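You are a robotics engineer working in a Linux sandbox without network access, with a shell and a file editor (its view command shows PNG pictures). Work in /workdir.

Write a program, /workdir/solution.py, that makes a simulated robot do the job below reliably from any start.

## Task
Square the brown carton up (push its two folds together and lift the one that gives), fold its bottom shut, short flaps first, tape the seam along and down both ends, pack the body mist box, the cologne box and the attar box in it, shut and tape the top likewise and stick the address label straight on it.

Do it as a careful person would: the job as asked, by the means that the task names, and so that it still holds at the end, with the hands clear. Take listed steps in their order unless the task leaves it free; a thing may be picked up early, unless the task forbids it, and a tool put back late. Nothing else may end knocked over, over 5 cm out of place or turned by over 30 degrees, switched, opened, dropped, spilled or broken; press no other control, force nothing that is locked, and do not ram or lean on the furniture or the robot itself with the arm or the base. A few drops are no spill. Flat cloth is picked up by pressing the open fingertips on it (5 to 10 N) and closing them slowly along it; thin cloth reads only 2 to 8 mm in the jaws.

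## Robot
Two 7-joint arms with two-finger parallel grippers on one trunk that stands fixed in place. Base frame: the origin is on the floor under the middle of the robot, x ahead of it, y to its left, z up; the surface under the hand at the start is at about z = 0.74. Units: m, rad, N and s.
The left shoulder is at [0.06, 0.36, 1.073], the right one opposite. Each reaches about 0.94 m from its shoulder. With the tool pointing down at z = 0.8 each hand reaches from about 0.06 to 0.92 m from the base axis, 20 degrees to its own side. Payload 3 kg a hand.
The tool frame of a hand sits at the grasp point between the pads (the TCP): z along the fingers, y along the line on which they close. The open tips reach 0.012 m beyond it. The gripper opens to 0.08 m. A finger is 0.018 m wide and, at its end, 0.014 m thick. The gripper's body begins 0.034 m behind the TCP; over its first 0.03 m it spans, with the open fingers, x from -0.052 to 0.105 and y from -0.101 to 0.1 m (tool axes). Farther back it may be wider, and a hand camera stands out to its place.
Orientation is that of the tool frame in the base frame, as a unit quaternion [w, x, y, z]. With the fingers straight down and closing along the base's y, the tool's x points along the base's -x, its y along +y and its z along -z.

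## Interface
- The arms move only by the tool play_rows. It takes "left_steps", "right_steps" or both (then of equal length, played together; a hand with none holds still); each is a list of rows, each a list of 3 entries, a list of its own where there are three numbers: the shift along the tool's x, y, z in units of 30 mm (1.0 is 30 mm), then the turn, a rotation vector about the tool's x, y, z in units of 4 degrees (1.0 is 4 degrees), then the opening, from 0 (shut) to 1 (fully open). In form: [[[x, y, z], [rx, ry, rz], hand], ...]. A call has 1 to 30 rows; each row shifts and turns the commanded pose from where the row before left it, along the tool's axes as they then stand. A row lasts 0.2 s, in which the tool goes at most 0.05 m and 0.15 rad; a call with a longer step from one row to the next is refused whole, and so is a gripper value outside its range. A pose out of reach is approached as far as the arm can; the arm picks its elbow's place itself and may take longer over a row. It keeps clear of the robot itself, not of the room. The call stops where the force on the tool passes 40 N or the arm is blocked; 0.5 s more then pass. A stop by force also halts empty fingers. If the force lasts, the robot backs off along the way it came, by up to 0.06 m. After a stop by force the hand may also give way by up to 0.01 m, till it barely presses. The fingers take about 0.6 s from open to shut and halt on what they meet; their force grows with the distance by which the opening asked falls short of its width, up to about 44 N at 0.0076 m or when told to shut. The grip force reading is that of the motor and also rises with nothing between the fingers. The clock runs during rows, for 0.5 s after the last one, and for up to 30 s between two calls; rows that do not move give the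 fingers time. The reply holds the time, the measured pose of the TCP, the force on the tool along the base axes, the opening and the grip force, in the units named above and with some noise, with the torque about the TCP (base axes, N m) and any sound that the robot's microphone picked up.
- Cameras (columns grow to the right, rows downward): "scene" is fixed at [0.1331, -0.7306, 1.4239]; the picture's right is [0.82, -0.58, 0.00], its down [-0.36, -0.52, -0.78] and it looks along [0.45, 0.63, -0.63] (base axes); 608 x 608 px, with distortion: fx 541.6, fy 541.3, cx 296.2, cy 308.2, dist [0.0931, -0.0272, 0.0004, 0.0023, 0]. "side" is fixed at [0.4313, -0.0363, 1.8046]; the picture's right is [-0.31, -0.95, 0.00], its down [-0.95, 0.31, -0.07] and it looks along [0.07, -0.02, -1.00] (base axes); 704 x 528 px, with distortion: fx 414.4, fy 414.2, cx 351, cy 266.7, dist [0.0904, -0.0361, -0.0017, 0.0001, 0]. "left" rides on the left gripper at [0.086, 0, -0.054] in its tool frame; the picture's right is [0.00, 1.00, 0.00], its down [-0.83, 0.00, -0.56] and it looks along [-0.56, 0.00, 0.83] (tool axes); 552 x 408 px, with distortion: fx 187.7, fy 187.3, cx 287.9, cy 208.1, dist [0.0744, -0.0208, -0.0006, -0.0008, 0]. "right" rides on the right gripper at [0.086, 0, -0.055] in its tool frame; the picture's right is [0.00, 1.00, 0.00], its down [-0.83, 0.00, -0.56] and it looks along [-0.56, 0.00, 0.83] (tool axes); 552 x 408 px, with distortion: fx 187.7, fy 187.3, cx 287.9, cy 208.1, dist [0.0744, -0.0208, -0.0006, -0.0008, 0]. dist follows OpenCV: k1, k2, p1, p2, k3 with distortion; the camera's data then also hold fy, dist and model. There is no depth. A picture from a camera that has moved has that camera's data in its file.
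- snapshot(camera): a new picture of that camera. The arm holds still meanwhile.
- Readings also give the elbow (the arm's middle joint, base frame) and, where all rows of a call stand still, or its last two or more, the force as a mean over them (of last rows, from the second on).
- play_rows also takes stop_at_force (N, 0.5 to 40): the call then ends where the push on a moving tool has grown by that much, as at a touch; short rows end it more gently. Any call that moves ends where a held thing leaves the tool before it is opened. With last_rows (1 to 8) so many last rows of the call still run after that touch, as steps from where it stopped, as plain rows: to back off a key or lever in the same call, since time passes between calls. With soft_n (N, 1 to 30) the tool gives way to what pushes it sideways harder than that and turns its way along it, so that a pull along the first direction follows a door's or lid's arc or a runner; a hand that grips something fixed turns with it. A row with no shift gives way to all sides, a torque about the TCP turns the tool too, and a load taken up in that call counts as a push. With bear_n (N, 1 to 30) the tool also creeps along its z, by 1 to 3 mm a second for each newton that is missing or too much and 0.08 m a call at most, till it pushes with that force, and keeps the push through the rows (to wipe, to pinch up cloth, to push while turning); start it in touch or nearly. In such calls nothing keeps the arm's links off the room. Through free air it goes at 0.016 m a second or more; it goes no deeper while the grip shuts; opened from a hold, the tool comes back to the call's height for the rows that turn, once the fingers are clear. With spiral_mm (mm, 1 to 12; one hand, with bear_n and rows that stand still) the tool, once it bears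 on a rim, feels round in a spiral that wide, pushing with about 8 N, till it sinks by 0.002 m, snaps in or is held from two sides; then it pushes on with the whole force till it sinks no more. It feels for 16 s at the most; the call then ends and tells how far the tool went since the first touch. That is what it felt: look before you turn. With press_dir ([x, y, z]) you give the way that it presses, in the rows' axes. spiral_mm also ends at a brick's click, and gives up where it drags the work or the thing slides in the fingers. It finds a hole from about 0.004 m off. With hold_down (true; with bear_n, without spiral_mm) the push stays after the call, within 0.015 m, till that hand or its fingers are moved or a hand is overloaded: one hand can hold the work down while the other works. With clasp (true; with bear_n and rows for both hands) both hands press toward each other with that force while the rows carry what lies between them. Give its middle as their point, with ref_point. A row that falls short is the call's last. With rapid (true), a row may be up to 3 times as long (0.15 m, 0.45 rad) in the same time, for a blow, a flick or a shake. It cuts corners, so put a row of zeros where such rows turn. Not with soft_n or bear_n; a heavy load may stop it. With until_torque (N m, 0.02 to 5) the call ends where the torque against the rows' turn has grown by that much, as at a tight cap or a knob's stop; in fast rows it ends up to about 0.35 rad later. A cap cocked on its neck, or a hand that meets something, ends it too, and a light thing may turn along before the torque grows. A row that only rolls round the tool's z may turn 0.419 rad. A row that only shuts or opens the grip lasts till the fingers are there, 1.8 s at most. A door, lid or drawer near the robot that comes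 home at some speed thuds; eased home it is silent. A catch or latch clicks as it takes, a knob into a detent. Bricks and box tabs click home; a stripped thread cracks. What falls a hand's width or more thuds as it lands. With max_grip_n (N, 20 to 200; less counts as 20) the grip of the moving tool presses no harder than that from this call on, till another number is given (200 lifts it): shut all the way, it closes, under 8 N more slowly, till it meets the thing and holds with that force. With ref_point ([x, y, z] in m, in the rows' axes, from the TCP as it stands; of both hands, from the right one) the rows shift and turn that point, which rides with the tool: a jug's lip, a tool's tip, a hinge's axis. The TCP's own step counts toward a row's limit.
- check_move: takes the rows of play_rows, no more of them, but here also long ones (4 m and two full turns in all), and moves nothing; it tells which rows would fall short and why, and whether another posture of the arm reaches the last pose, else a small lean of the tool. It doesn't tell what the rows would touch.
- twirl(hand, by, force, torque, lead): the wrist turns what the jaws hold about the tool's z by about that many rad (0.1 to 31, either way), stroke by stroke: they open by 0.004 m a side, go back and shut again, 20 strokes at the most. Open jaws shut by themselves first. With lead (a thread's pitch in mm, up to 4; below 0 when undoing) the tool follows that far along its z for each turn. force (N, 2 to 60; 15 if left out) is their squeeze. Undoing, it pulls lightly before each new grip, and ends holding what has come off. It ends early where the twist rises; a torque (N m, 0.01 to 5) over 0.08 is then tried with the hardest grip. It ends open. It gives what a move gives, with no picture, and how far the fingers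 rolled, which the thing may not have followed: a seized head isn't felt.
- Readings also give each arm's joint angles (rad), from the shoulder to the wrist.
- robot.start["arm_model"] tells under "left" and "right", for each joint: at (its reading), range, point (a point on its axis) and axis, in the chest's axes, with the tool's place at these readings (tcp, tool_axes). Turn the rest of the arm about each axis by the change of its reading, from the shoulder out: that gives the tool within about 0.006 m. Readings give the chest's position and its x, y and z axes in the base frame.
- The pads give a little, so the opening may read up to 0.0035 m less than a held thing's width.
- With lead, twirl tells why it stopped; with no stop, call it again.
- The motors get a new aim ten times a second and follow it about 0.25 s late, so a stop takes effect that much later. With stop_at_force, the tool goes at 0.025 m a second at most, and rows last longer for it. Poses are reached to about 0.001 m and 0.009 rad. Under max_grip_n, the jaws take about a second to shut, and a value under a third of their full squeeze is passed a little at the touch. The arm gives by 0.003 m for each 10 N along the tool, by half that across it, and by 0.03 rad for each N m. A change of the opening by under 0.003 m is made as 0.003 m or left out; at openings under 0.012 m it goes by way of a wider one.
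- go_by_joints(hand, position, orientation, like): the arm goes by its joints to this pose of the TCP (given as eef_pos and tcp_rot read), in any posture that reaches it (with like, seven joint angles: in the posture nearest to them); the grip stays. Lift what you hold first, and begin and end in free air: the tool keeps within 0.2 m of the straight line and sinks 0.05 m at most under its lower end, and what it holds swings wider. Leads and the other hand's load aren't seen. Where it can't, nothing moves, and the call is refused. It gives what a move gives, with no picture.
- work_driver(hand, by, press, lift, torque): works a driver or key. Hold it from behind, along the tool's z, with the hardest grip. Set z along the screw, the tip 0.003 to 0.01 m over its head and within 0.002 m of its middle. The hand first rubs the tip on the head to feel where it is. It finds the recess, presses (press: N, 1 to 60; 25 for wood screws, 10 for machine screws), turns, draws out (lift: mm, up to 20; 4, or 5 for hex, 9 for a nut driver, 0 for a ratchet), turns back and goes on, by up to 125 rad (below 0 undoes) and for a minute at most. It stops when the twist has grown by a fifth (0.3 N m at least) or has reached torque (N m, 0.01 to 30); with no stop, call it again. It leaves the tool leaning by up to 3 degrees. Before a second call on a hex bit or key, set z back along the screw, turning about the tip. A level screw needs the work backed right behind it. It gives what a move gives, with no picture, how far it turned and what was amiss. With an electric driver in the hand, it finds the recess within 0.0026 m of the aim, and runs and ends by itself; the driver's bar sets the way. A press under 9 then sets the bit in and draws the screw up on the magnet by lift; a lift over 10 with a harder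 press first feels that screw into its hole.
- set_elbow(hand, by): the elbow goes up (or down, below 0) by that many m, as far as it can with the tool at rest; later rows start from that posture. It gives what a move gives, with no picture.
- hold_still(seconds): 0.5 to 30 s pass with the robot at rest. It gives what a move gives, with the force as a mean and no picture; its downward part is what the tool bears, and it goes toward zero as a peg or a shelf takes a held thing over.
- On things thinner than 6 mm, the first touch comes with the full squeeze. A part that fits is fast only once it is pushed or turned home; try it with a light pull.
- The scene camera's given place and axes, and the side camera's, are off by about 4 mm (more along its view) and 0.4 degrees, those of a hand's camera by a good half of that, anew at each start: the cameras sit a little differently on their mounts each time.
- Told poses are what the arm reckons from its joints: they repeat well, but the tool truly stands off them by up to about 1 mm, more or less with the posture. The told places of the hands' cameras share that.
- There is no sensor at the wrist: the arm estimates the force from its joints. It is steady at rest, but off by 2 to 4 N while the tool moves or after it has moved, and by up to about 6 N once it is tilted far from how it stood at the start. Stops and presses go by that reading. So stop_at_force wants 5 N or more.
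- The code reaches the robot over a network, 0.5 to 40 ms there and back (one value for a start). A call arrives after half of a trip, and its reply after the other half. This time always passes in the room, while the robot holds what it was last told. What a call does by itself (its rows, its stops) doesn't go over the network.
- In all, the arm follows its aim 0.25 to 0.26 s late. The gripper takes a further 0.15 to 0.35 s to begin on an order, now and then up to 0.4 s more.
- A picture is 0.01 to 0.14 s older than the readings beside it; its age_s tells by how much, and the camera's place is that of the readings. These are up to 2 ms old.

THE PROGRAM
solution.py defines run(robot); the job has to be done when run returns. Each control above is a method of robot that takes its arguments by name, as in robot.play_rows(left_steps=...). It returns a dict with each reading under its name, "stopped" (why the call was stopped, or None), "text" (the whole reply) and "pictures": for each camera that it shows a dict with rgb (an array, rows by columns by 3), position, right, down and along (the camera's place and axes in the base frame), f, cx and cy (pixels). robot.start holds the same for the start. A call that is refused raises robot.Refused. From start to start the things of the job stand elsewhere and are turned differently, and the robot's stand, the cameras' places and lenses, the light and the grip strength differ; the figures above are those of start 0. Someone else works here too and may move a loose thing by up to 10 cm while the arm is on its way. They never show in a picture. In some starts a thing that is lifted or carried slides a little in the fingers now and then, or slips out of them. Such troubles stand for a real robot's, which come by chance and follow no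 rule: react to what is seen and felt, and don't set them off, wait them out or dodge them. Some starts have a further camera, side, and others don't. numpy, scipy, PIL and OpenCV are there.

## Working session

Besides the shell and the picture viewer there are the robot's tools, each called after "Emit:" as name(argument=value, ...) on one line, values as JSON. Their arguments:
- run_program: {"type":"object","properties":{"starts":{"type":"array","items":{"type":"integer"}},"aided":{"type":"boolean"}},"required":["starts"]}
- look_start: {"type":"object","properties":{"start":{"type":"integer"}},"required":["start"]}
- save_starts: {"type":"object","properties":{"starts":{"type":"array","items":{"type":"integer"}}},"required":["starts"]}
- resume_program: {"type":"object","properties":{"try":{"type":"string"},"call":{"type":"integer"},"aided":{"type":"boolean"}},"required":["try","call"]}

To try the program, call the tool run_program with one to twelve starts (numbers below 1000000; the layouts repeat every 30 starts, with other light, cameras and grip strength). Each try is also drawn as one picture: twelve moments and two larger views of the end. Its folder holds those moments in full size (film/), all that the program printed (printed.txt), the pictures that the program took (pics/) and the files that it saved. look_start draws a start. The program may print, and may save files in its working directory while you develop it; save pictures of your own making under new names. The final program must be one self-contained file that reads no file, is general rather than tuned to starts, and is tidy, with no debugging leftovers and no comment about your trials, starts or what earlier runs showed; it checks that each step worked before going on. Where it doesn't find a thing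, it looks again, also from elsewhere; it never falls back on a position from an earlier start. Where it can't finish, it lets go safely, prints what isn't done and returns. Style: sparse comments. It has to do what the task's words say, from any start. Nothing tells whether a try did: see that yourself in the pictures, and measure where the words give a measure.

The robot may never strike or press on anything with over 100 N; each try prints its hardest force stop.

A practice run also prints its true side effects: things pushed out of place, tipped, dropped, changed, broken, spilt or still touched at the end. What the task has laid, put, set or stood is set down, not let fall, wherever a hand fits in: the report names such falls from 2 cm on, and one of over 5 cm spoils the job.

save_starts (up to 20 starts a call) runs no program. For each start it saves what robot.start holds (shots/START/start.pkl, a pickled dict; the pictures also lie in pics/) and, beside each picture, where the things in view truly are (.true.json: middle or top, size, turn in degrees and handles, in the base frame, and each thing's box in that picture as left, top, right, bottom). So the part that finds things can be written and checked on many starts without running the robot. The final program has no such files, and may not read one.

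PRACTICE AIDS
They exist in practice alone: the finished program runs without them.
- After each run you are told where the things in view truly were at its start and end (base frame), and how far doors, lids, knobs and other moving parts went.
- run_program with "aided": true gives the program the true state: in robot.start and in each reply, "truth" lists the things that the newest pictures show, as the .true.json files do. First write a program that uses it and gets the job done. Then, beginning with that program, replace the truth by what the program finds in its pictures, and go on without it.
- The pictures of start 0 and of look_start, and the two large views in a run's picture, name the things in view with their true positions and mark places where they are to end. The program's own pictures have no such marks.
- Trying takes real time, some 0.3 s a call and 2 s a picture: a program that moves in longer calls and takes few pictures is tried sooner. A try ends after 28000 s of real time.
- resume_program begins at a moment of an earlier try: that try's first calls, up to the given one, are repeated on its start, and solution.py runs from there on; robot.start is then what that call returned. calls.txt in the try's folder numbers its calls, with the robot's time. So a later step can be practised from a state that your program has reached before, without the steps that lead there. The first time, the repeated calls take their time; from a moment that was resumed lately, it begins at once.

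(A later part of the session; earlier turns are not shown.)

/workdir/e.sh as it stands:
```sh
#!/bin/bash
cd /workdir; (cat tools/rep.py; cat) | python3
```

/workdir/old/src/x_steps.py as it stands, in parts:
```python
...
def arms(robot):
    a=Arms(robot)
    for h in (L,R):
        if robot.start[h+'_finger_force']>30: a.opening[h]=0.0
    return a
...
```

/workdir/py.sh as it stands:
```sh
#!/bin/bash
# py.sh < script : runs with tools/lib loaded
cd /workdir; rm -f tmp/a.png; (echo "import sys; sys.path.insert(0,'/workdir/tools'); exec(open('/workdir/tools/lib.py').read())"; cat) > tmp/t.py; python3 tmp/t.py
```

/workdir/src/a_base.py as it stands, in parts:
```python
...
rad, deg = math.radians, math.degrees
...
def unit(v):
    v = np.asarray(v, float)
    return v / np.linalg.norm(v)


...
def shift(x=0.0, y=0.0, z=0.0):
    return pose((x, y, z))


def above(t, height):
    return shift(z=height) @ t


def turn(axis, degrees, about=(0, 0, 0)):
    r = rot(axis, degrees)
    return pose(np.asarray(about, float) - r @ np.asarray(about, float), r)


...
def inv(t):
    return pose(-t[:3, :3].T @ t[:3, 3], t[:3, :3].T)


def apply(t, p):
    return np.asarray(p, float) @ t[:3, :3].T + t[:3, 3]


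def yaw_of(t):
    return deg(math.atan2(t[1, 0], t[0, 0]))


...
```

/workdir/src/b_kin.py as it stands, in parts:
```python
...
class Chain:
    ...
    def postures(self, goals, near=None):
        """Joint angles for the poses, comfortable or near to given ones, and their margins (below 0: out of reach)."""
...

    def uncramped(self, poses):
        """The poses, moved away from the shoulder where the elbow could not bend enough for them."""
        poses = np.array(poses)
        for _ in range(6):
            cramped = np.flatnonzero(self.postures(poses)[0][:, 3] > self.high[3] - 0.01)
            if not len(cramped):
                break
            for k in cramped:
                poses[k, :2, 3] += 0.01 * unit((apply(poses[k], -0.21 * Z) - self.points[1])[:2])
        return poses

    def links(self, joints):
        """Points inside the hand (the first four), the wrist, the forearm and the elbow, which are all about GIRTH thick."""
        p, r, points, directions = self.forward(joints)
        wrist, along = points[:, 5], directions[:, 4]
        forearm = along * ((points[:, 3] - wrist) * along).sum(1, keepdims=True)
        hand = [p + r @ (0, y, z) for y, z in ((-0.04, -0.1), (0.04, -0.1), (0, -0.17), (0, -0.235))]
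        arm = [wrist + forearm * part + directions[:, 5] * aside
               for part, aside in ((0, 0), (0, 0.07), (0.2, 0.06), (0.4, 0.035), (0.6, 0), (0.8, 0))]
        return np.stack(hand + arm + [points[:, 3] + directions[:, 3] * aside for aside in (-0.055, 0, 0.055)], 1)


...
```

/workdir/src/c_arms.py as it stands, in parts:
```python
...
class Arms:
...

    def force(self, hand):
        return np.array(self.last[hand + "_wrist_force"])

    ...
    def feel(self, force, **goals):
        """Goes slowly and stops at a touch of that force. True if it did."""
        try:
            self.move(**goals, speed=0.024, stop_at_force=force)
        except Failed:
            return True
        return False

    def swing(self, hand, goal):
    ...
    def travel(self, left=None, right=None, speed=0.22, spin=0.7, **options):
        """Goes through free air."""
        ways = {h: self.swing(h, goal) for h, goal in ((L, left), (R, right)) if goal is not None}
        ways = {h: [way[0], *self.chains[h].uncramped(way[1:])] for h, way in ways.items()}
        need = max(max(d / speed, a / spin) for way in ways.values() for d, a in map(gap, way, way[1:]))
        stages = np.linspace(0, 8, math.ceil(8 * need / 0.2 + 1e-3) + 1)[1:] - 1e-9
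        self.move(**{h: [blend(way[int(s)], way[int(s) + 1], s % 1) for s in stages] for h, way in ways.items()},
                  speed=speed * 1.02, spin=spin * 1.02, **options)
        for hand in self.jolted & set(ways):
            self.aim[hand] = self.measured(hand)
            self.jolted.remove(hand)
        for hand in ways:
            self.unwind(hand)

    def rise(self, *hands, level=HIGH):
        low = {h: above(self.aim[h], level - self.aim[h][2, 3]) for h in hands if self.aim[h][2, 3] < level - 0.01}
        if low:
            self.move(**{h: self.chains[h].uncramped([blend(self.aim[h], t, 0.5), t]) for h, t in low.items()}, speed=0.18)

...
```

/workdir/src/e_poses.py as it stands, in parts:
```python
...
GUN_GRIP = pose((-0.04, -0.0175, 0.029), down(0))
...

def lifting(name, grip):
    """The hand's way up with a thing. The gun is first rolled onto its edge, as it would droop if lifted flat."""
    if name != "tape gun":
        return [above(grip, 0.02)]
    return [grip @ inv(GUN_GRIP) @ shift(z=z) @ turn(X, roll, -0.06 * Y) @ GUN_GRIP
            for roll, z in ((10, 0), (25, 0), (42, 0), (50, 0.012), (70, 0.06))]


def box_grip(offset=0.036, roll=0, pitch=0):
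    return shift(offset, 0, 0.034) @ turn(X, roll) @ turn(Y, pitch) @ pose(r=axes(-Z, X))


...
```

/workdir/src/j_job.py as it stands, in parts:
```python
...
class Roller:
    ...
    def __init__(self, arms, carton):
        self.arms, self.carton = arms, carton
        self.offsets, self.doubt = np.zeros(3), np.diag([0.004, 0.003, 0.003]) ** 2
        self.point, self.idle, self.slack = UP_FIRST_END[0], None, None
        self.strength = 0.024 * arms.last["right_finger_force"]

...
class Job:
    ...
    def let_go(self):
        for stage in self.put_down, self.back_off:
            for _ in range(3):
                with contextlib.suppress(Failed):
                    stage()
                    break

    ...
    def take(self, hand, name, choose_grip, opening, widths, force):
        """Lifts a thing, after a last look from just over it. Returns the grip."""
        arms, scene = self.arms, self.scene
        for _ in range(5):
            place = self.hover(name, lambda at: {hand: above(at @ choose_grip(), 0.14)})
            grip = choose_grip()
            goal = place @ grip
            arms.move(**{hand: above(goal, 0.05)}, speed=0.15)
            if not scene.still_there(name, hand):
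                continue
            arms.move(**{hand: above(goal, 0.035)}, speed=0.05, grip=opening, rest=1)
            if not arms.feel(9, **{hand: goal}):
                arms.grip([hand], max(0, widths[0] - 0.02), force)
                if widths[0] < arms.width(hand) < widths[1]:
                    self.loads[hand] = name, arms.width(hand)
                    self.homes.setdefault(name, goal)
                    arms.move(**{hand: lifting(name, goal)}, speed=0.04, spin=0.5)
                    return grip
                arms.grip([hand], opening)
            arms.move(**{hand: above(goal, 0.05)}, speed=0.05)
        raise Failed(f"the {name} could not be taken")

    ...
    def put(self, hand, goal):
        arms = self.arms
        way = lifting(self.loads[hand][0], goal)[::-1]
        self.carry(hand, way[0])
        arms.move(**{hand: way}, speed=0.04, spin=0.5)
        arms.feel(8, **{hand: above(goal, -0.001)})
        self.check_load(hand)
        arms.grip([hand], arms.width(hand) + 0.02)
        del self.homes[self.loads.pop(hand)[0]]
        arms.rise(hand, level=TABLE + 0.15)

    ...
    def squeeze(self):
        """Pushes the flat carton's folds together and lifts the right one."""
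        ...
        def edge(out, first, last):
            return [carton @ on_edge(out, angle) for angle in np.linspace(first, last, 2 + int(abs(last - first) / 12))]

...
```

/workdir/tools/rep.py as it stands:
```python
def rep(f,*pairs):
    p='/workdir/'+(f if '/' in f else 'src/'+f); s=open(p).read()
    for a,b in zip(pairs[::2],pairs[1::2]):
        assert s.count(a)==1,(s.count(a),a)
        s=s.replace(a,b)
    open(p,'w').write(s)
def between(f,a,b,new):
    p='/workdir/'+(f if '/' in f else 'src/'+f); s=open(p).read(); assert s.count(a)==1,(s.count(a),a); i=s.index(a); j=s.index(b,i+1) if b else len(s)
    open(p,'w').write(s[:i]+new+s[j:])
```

View /workdir/tmp/a.png

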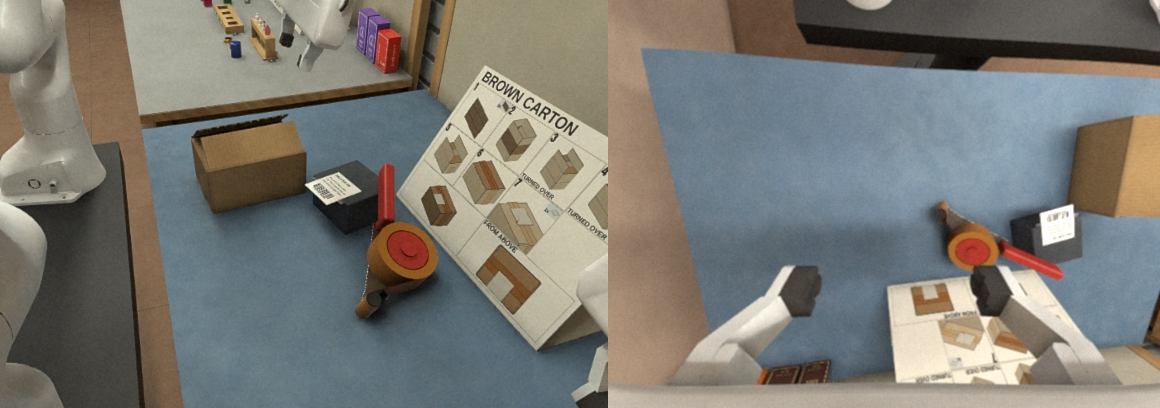

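```bash
cd /workdir && ./e.sh <<'E'
between('e_poses.py','def lifting(name, grip):','def box_grip(','''def lifting(name, grip, squeeze):
    """The hand's way up with a thing. The gun would droop in weak fingers, so these first tip it up on its edge."""
    roll = deg(math.acos(np.clip(squeeze / 30, 0.6, 1))) * (name == "tape gun")
    gun = grip @ inv(GUN_GRIP)
    yaw = np.clip(-15 - yaw_of(gun), -45, 0) * roll / 50
    return [gun @ shift(z=z) @ turn(Z, yaw * part) @ turn(X, roll * part, -0.06 * Y) @ GUN_GRIP
            for part, z in [(0.25, 0), (0.5, 0), (0.8, 0)] * (roll > 0) + [(1, 0.02)]]


''')
between('b_kin.py','    def uncramped(','    def links(','''    def within_reach(self, poses):
        """The poses, moved toward or away from the shoulder where the elbow could not stretch or bend enough for them."""
        poses = np.array(poses)
        for _ in range(12):
            elbows = self.postures(poses)[0][:, 3]
            steps = 0.01 * (elbows > self.high[3] - 0.01) - 0.015 * (elbows < 0.8)
            if not steps.any():
                break
            for t, step in zip(poses, steps):
                t[:2, 3] += step * unit((apply(t, -0.21 * Z) - self.points[1])[:2])
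        return poses

''')
rep('c_arms.py','self.chains[h].uncramped(way','self.chains[h].within_reach(way','self.chains[h].uncramped([','self.chains[h].within_reach([','''    def force(self, hand):''','''    def squeeze(self, hand):
        return self.last[hand + "_finger_force"]

    def force(self, hand):''')
rep('j_job.py','arms.last["right_finger_force"]','arms.squeeze(R)','lifting(name, goal)','lifting(name, goal, arms.squeeze(hand))','lifting(self.loads[hand][0], goal)','lifting(self.loads[hand][0], goal, arms.squeeze(hand))',
'''            except Failed:
                self.let_go()
                if not left:
''','''            except Failed:
                self.let_go()
                if not left or self.loads:
''')
E
OMP_NUM_THREADS=1 UPTO=4 python3 tools/dry.py 4 7 9 21 28 17 | cut -c1-150
```

```text
== 4 near 0.27 t=346 calls=166 pics=24 jumps=12 cpu=34 b(0.42,0.04,-144)0.6 e(0.42,0.04,-136)1.0 p(0.49,0.13,-144)1.0 t(0.47,0.16,-176)0.8 t(0.45,0.10
  3.fold_long:442<shut l.q4=0.00
  3.shut:421 l.body-K=2
== 7 near 0.23 t=365 calls=177 pics=24 jumps=17 cpu=36 b(0.45,0.04,-152)0.6 e(0.45,0.04,-144)1.0 p(0.48,0.07,-152)1.0 t(0.47,0.10,-168)0.9 t(0.44,0.07
  1.withdraw:377<erect l.JUMP=-26
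  3.shut:421 l.body-K=2
== 9 near 0.37 t=337 calls=168 pics=24 jumps=8 cpu=36 b(0.51,-0.08,-160)0.7 e(0.52,-0.08,-144)1.0 p(0.54,0.07,-152)1.0 t(0.54,0.07,-184)1.0 t(0.55,0.0
  3.shut:421 l.body-K=2
== 21 near 0.33 t=350 calls=169 pics=24 jumps=9 cpu=35 b(0.47,-0.02,-152)0.8 e(0.47,-0.02,-144)1.0 p(0.49,0.07,-152)1.0 t(0.44,0.22,-176)0.8 t(0.51,0.
  3.shut:421 l.body-K=2
== 28 near 0.38 t=335 calls=166 pics=24 jumps=11 cpu=27 b(0.52,-0.11,-160)0.8 e(0.52,-0.11,-144)1.0 p(0.52,0.07,-152)1.0 t(0.50,0.10,-176)1.0 t(0.53,0
  3.shut:421 l.body-K=2
== 17 near 0.23 t=366 calls=178 pics=24 jumps=17 cpu=27 b(0.45,0.04,-152)0.6 e(0.45,0.04,-144)1.0 p(0.48,0.07,-152)1.0 t(0.47,0.10,-168)0.9 t(0.44,0.0
  1.lay_out:331<squeeze l.cam-feeder=8
  1.lay_out:333<squeeze l.body-feeder=0 r.q6=0.03 l.cam-feeder=6
  1.hover:236<look_at_flat r.REACH r.wrist~neck=-15 l.neck~wrist=-15
  1.squeeze:341<erect r.REACH r.q6=0.00
  3.shut:421 l.body-K=2
```

```bash
cd /workdir && ./e.sh <<'E'
rep('e_poses.py',"gun @ shift(z=z) @ turn(Z, yaw * part) @ turn(X, roll * part, -0.06 * Y) @ GUN_GRIP","above(gun @ turn(Z, yaw * part) @ turn(X, roll * part, -0.06 * Y) @ GUN_GRIP, z)")
E
./py.sh <<'E'
LAY=pickle.load(open('/workdir/tmp/layouts.pkl','rb'))
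for n in 17,27: print(n,{k[:4]:(float(v[0,3].round(3)),float(v[1,3].round(3)),round(yaw_of(v))) for k,v in LAY[n]['places'].items()})
E
OMP_NUM_THREADS=1 UPTO=2 TR='lay_out|look_at' EV=15 EZ=1 H=r python3 tools/dry.py 17 | cut -c1-170;  OMP_NUM_THREADS=1 UPTO=2 TR='erect:|squeeze:34[19]' EV=12 EZ=1 H=l python3 tools/dry.py 27 | cut -c1-170
```

```text
17 {'flat': (0.451, -0.302, -77), 'tape': (0.435, -0.552, 22), 'labe': (0.575, -0.129, -72), 'leaf': (0.881, -0.209, -87), 'body': (0.503, 0.029, 143), 'colo': (0.395, 0.034, 77), 'atta': (0.433, 0.236, 147), 'feed': (0.575, -0.129, -72)}
27 {'flat': (0.448, -0.242, -66), 'tape': (0.572, -0.541, -3), 'labe': (0.634, 0.032, -118), 'leaf': (0.869, -0.384, -86), 'body': (0.481, 0.156, 70), 'colo': (0.364, 0.192, -80), 'atta': (0.486, 0.021, -173), 'feed': (0.634, 0.032, -118)}
1.hover:236<look_at_flat 0 r [ 0.61 -0.54  1.11] [-0.2   0.37 -0.17  1.42  0.09  1.79 -0.4 ] easy [-0.2  0.4 -0.1  1.4  0.1  1.8 -0.4]
1.hover:236<look_at_flat 12 r [ 0.47 -0.44  1.05] [-0.16 -0.06 -0.14  2.16  0.19  1.56 -0.43] easy [-0.1 -0.1 -0.2  2.2  0.2  1.6 -0.4]
1.hover:236<look_at_flat 0 r [ 0.47 -0.44  1.04] [-0.16 -0.05 -0.14  2.17  0.2   1.54 -0.43] easy [-0.1 -0.  -0.2  2.2  0.2  1.5 -0.4]
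1.hover:236<look_at_flat 2 r [ 0.47 -0.44  1.02] [-0.16 -0.03 -0.14  2.2   0.2   1.49 -0.44] easy [-0.1 -0.  -0.1  2.2  0.2  1.5 -0.4]
1.lay_out:330<squeeze 0 r [ 0.46 -0.44  1.01] [-0.15 -0.06 -0.13  2.26  0.19  1.42 -0.52] easy [-0.1 -0.1 -0.1  2.3  0.2  1.4 -0.5]
1.lay_out:330<squeeze 13 r [ 0.4  -0.4   0.89] [-0.02 -0.27 -0.11  2.93  0.09  0.46 -1.39] easy [-0.1 -0.3 -0.   2.9  0.1  0.5 -1.4]
1.lay_out:330<squeeze 0 r [ 0.4  -0.4   0.86] [ 0.01 -0.16 -0.12  2.93  0.14  0.35 -1.43] easy [-0.1 -0.2 -0.   2.9  0.2  0.3 -1.5]
1.lay_out:330<squeeze 5 r [ 0.4  -0.4   0.77] [-0.05  0.25  0.09  2.82  0.81  0.06 -1.96] easy [-0.1  0.3  0.1  2.8  0.8  0.1 -1.9]
1.lay_out:331<squeeze 0 r [ 0.4  -0.4   0.77] [-0.05  0.25  0.09  2.82  0.81  0.06 -1.96] easy [-0.1  0.3  0.1  2.8  0.8  0.1 -1.9]
1.lay_out:331<squeeze 0 r [ 0.4  -0.4   0.77] [-0.06  0.27  0.11  2.82  0.83  0.05 -1.98] easy [-0.1  0.3  0.1  2.8  0.8  0.  -1.9]
1.lay_out:331<squeeze 7 r [ 0.4  -0.4   0.76] [-0.12  0.31  0.16  2.8   0.87  0.02 -2.02] easy [-0.3  0.3  0.3  2.8  0.5 -0.  -1.8]
1.lay_out:333<squeeze 0 r [ 0.39 -0.39  0.76] [-0.12  0.31  0.2   2.81  0.91  0.   -2.01] easy [-0.3  0.3  0.3  2.9  0.4 -0.  -1.6]
1.lay_out:333<squeeze 15 r [ 0.33 -0.25  0.76] [-0.19  0.42  0.76  2.84  1.29 -0.26 -1.78] easy [ 0.2  0.3  0.2  3.   0.  -0.2 -0.7]
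1.lay_out:333<squeeze 18 r [ 0.33 -0.23  0.76] [-0.11  0.44  0.78  2.81  1.37 -0.29 -1.73] easy [ 0.3  0.3  0.2  3.   0.1 -0.2 -0.6]
1.lay_out:333<squeeze 0 r [ 0.33 -0.22  0.76] [-0.08  0.45  0.78  2.79  1.4  -0.29 -1.72] easy [ 0.3  0.3  0.2  3.   0.1 -0.2 -0.6]
1.lay_out:333<squeeze 15 r [ 0.32 -0.08  0.76] [ 0.17  0.7   0.86  2.41  1.82 -0.53 -1.8 ] easy [ 0.7  0.3 -0.   2.8 -0.4 -0.   0.4]
1.lay_out:333<squeeze 17 r [ 0.32 -0.07  0.76] [ 0.18  0.72  0.86  2.38  1.83 -0.55 -1.8 ] easy [ 0.7  0.4  0.   2.7 -0.6 -0.   0.5]
1.hover:236<look_at_flat 0 r [ 0.32 -0.07  0.79] [ 0.12  0.66  0.93  2.37  1.97 -0.58 -1.93] easy [ 0.4  0.3  0.3  2.7 -0.7  0.1  0.6]
1.hover:236<look_at_flat 9 r [ 0.32 -0.07  1.05] [ 0.31  0.33  0.64  2.26  2.76 -0.58 -2.69] easy [ 0.5 -0.6  0.4  2.7  0.2  1.  -0.1]
1.hover:236<look_at_flat 0 r [ 0.32 -0.08  1.05] [ 0.31  0.33  0.64  2.26  2.76 -0.58 -2.69] easy [ 0.5 -0.5  0.3  2.6  0.3  1.  -0.1]
1.hover:236<look_at_flat 15 r [ 0.43 -0.14  1.05] [ 0.31  0.33  0.64  2.26  2.76 -0.58 -2.69] easy [ 0.2 -0.2  0.2  2.3  0.5  1.4  0. ]
1.hover:236<look_at_flat 16 r [ 0.43 -0.15  1.05] [ 0.31  0.33  0.64  2.26  2.76 -0.58 -2.69] easy [ 0.2 -0.1  0.1  2.3  0.5  1.4  0. ]
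1.hover:236<look_at_flat 0 r [ 0.43 -0.15  1.04] [ 0.31  0.33  0.64  2.26  2.76 -0.58 -2.69] easy [ 0.2 -0.1  0.1  2.3  0.5  1.4  0. ]
1.hover:236<look_at_flat 2 r [ 0.43 -0.15  1.02] [ 0.31  0.33  0.64  2.26  2.76 -0.58 -2.69] easy [ 0.2 -0.1  0.2  2.3  0.5  1.3  0. ]
== 17 near 0.23 t=156 calls=82 pics=11 jumps=8 cpu=22 b(0.45,0.04,-152)0.6 e(0.45,0.04,-144)1.0 p(0.48,0.07,-152)1.0 t(0.47,0.10,-168)0.9 t(0.44,0.07,-84)1.0
  1.lay_out:331<squeeze l.cam-feeder=8
  1.lay_out:333<squeeze l.body-feeder=0 r.q6=0.03 l.cam-feeder=6
  1.hover:236<look_at_flat r.REACH r.wrist~neck=-15 l.neck~wrist=-15
  1.squeeze:341<erect r.REACH r.q6=0.00
1.squeeze:341<erect 0 l [ 0.46 -0.03  1.01] [0.16 0.19 0.48 2.03 0.46 1.11 0.22] easy [0.3 0.2 0.3 2.  0.5 1.1 0.2]
1.squeeze:341<erect 12 l [0.42 0.02 0.89] [ 0.21  0.14  0.53  2.49  0.04  0.42 -0.69] easy [ 0.4  0.1  0.4  2.5  0.1  0.4 -0.7]
1.squeeze:341<erect 0 l [0.42 0.02 0.86] [ 0.23  0.21  0.5   2.49 -0.04  0.35 -0.64] easy [ 0.4  0.2  0.4  2.5  0.   0.3 -0.7]
1.squeeze:341<erect 4 l [0.42 0.02 0.8 ] [ 0.34  0.39  0.36  2.47 -0.2   0.21 -0.54] easy [ 0.4  0.4  0.3  2.5 -0.1  0.2 -0.6]
1.erect:364 0 l [0.42 0.01 0.77] [ 0.42  0.51  0.28  2.41 -0.25  0.12 -0.49] easy [ 0.4  0.5  0.3  2.4 -0.2  0.1 -0.5]
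1.erect:364 12 l [0.46 0.06 0.89] [-0.48  0.24  1.06  2.54  0.09  0.29 -1.  ] easy [ 0.3  0.1  0.3  2.5  0.6  0.3 -1.3]
1.erect:364 21 l [0.51 0.13 0.97] [-1.41  0.19  1.82  2.46  0.22  0.6  -1.31] easy [ 0.2 -0.   0.2  2.4  0.5  0.7 -1.5]
1.erect:364 0 l [0.51 0.14 0.98] [-1.45  0.21  1.84  2.44  0.18  0.63 -1.3 ] easy [ 0.2 -0.1  0.2  2.4  0.5  0.7 -1.5]
1.erect:364 12 l [0.53 0.14 1.  ] [-1.33  0.96  1.55  2.49  0.37  0.46 -1.79] easy [ 0.1  0.1  0.1  2.4  1.4  1.2 -2.4]
1.erect:364 20 l [0.53 0.08 0.99] [-1.19  1.46  1.44  2.44  0.43  0.37 -2.06] easy [ 0.   0.3  0.1  2.3  1.7  1.5 -2.6]
1.erect:369 0 l [0.53 0.08 0.99] [-1.19  1.44  1.45  2.44  0.47  0.37 -2.  ] easy [ 0.   0.3  0.1  2.3  1.7  1.5 -2.5]
1.erect:369 12 l [0.52 0.08 1.  ] [-1.17  1.23  1.46  2.43  0.85  0.48 -1.2 ] easy [ 0.   0.2  0.1  2.4  1.7  1.5 -1.5]
1.erect:369 17 l [0.52 0.08 1.  ] [-1.16  1.14  1.45  2.41  0.97  0.55 -0.84] easy [ 0.   0.2  0.1  2.4  1.7  1.5 -1. ]
1.erect:369 0 l [0.51 0.08 1.  ] [-1.17  1.16  1.47  2.45  1.01  0.49 -0.88] easy [ 0.1  0.2  0.1  2.4  1.7  1.4 -1.1]
1.erect:369 12 l [0.41 0.03 0.95] [-1.09  1.41  1.4   2.56  2.14  0.28 -2.18] easy [ 0.2  0.1  0.2  2.7  2.3  1.4 -1.4]
1.erect:369 16 l [0.41 0.03 0.88] [-1.06  1.5   1.24  2.51  1.96  0.3  -2.17] easy [ 0.2  0.4  0.3  2.7  2.2  1.4 -1.5]
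1.erect:370 0 l [0.41 0.03 0.88] [-1.06  1.51  1.23  2.5   1.94  0.31 -2.17] easy [ 0.1  0.4  0.3  2.6  2.2  1.4 -1.5]
1.erect:370 12 l [0.39 0.1  0.86] [-1.32  1.47  1.17  2.67  1.58  0.28 -1.89] easy [ 0.   0.4  0.2  2.7  2.   1.5 -1.6]
1.erect:370 15 l [0.38 0.12 0.86] [-1.39  1.41  1.16  2.73  1.47  0.31 -1.78] easy [ 0.   0.4  0.1  2.8  2.   1.5 -1.6]
== 27 near 0.27 t=147 calls=76 pics=11 jumps=4 cpu=24 b(0.49,-0.08,-152)0.8 e(0.44,-0.05,-112)1.0 p(0.49,0.10,-144)1.0 t(0.47,0.13,-176)0.8 t(0.48,0.10,-84)1.0
  1.erect:369 l.q2=0.00
  1.withdraw:377<erect l.REACH l.q2=0.00
  1.withdraw:378<erect l.REACH l.JUMP=-349 l.q2=0.00
```

```bash
cd /workdir && ls && wc -l src/*.py
```

```text
__pycache__
bak
dry.sh
ds.sh
e.sh
l.sh
mk.sh
old
pics
py.sh
runs
shots
solution.py
src
start0
tmp
tools
v.sh
  122 src/a_base.py
  104 src/b_kin.py
  180 src/c_arms.py
  114 src/dev.py
  154 src/e_poses.py
  183 src/f_cam.py
   78 src/g_looks.py
  215 src/h_scene.py
   50 src/i_keys.py
  599 src/j_job.py
 1799 total
```

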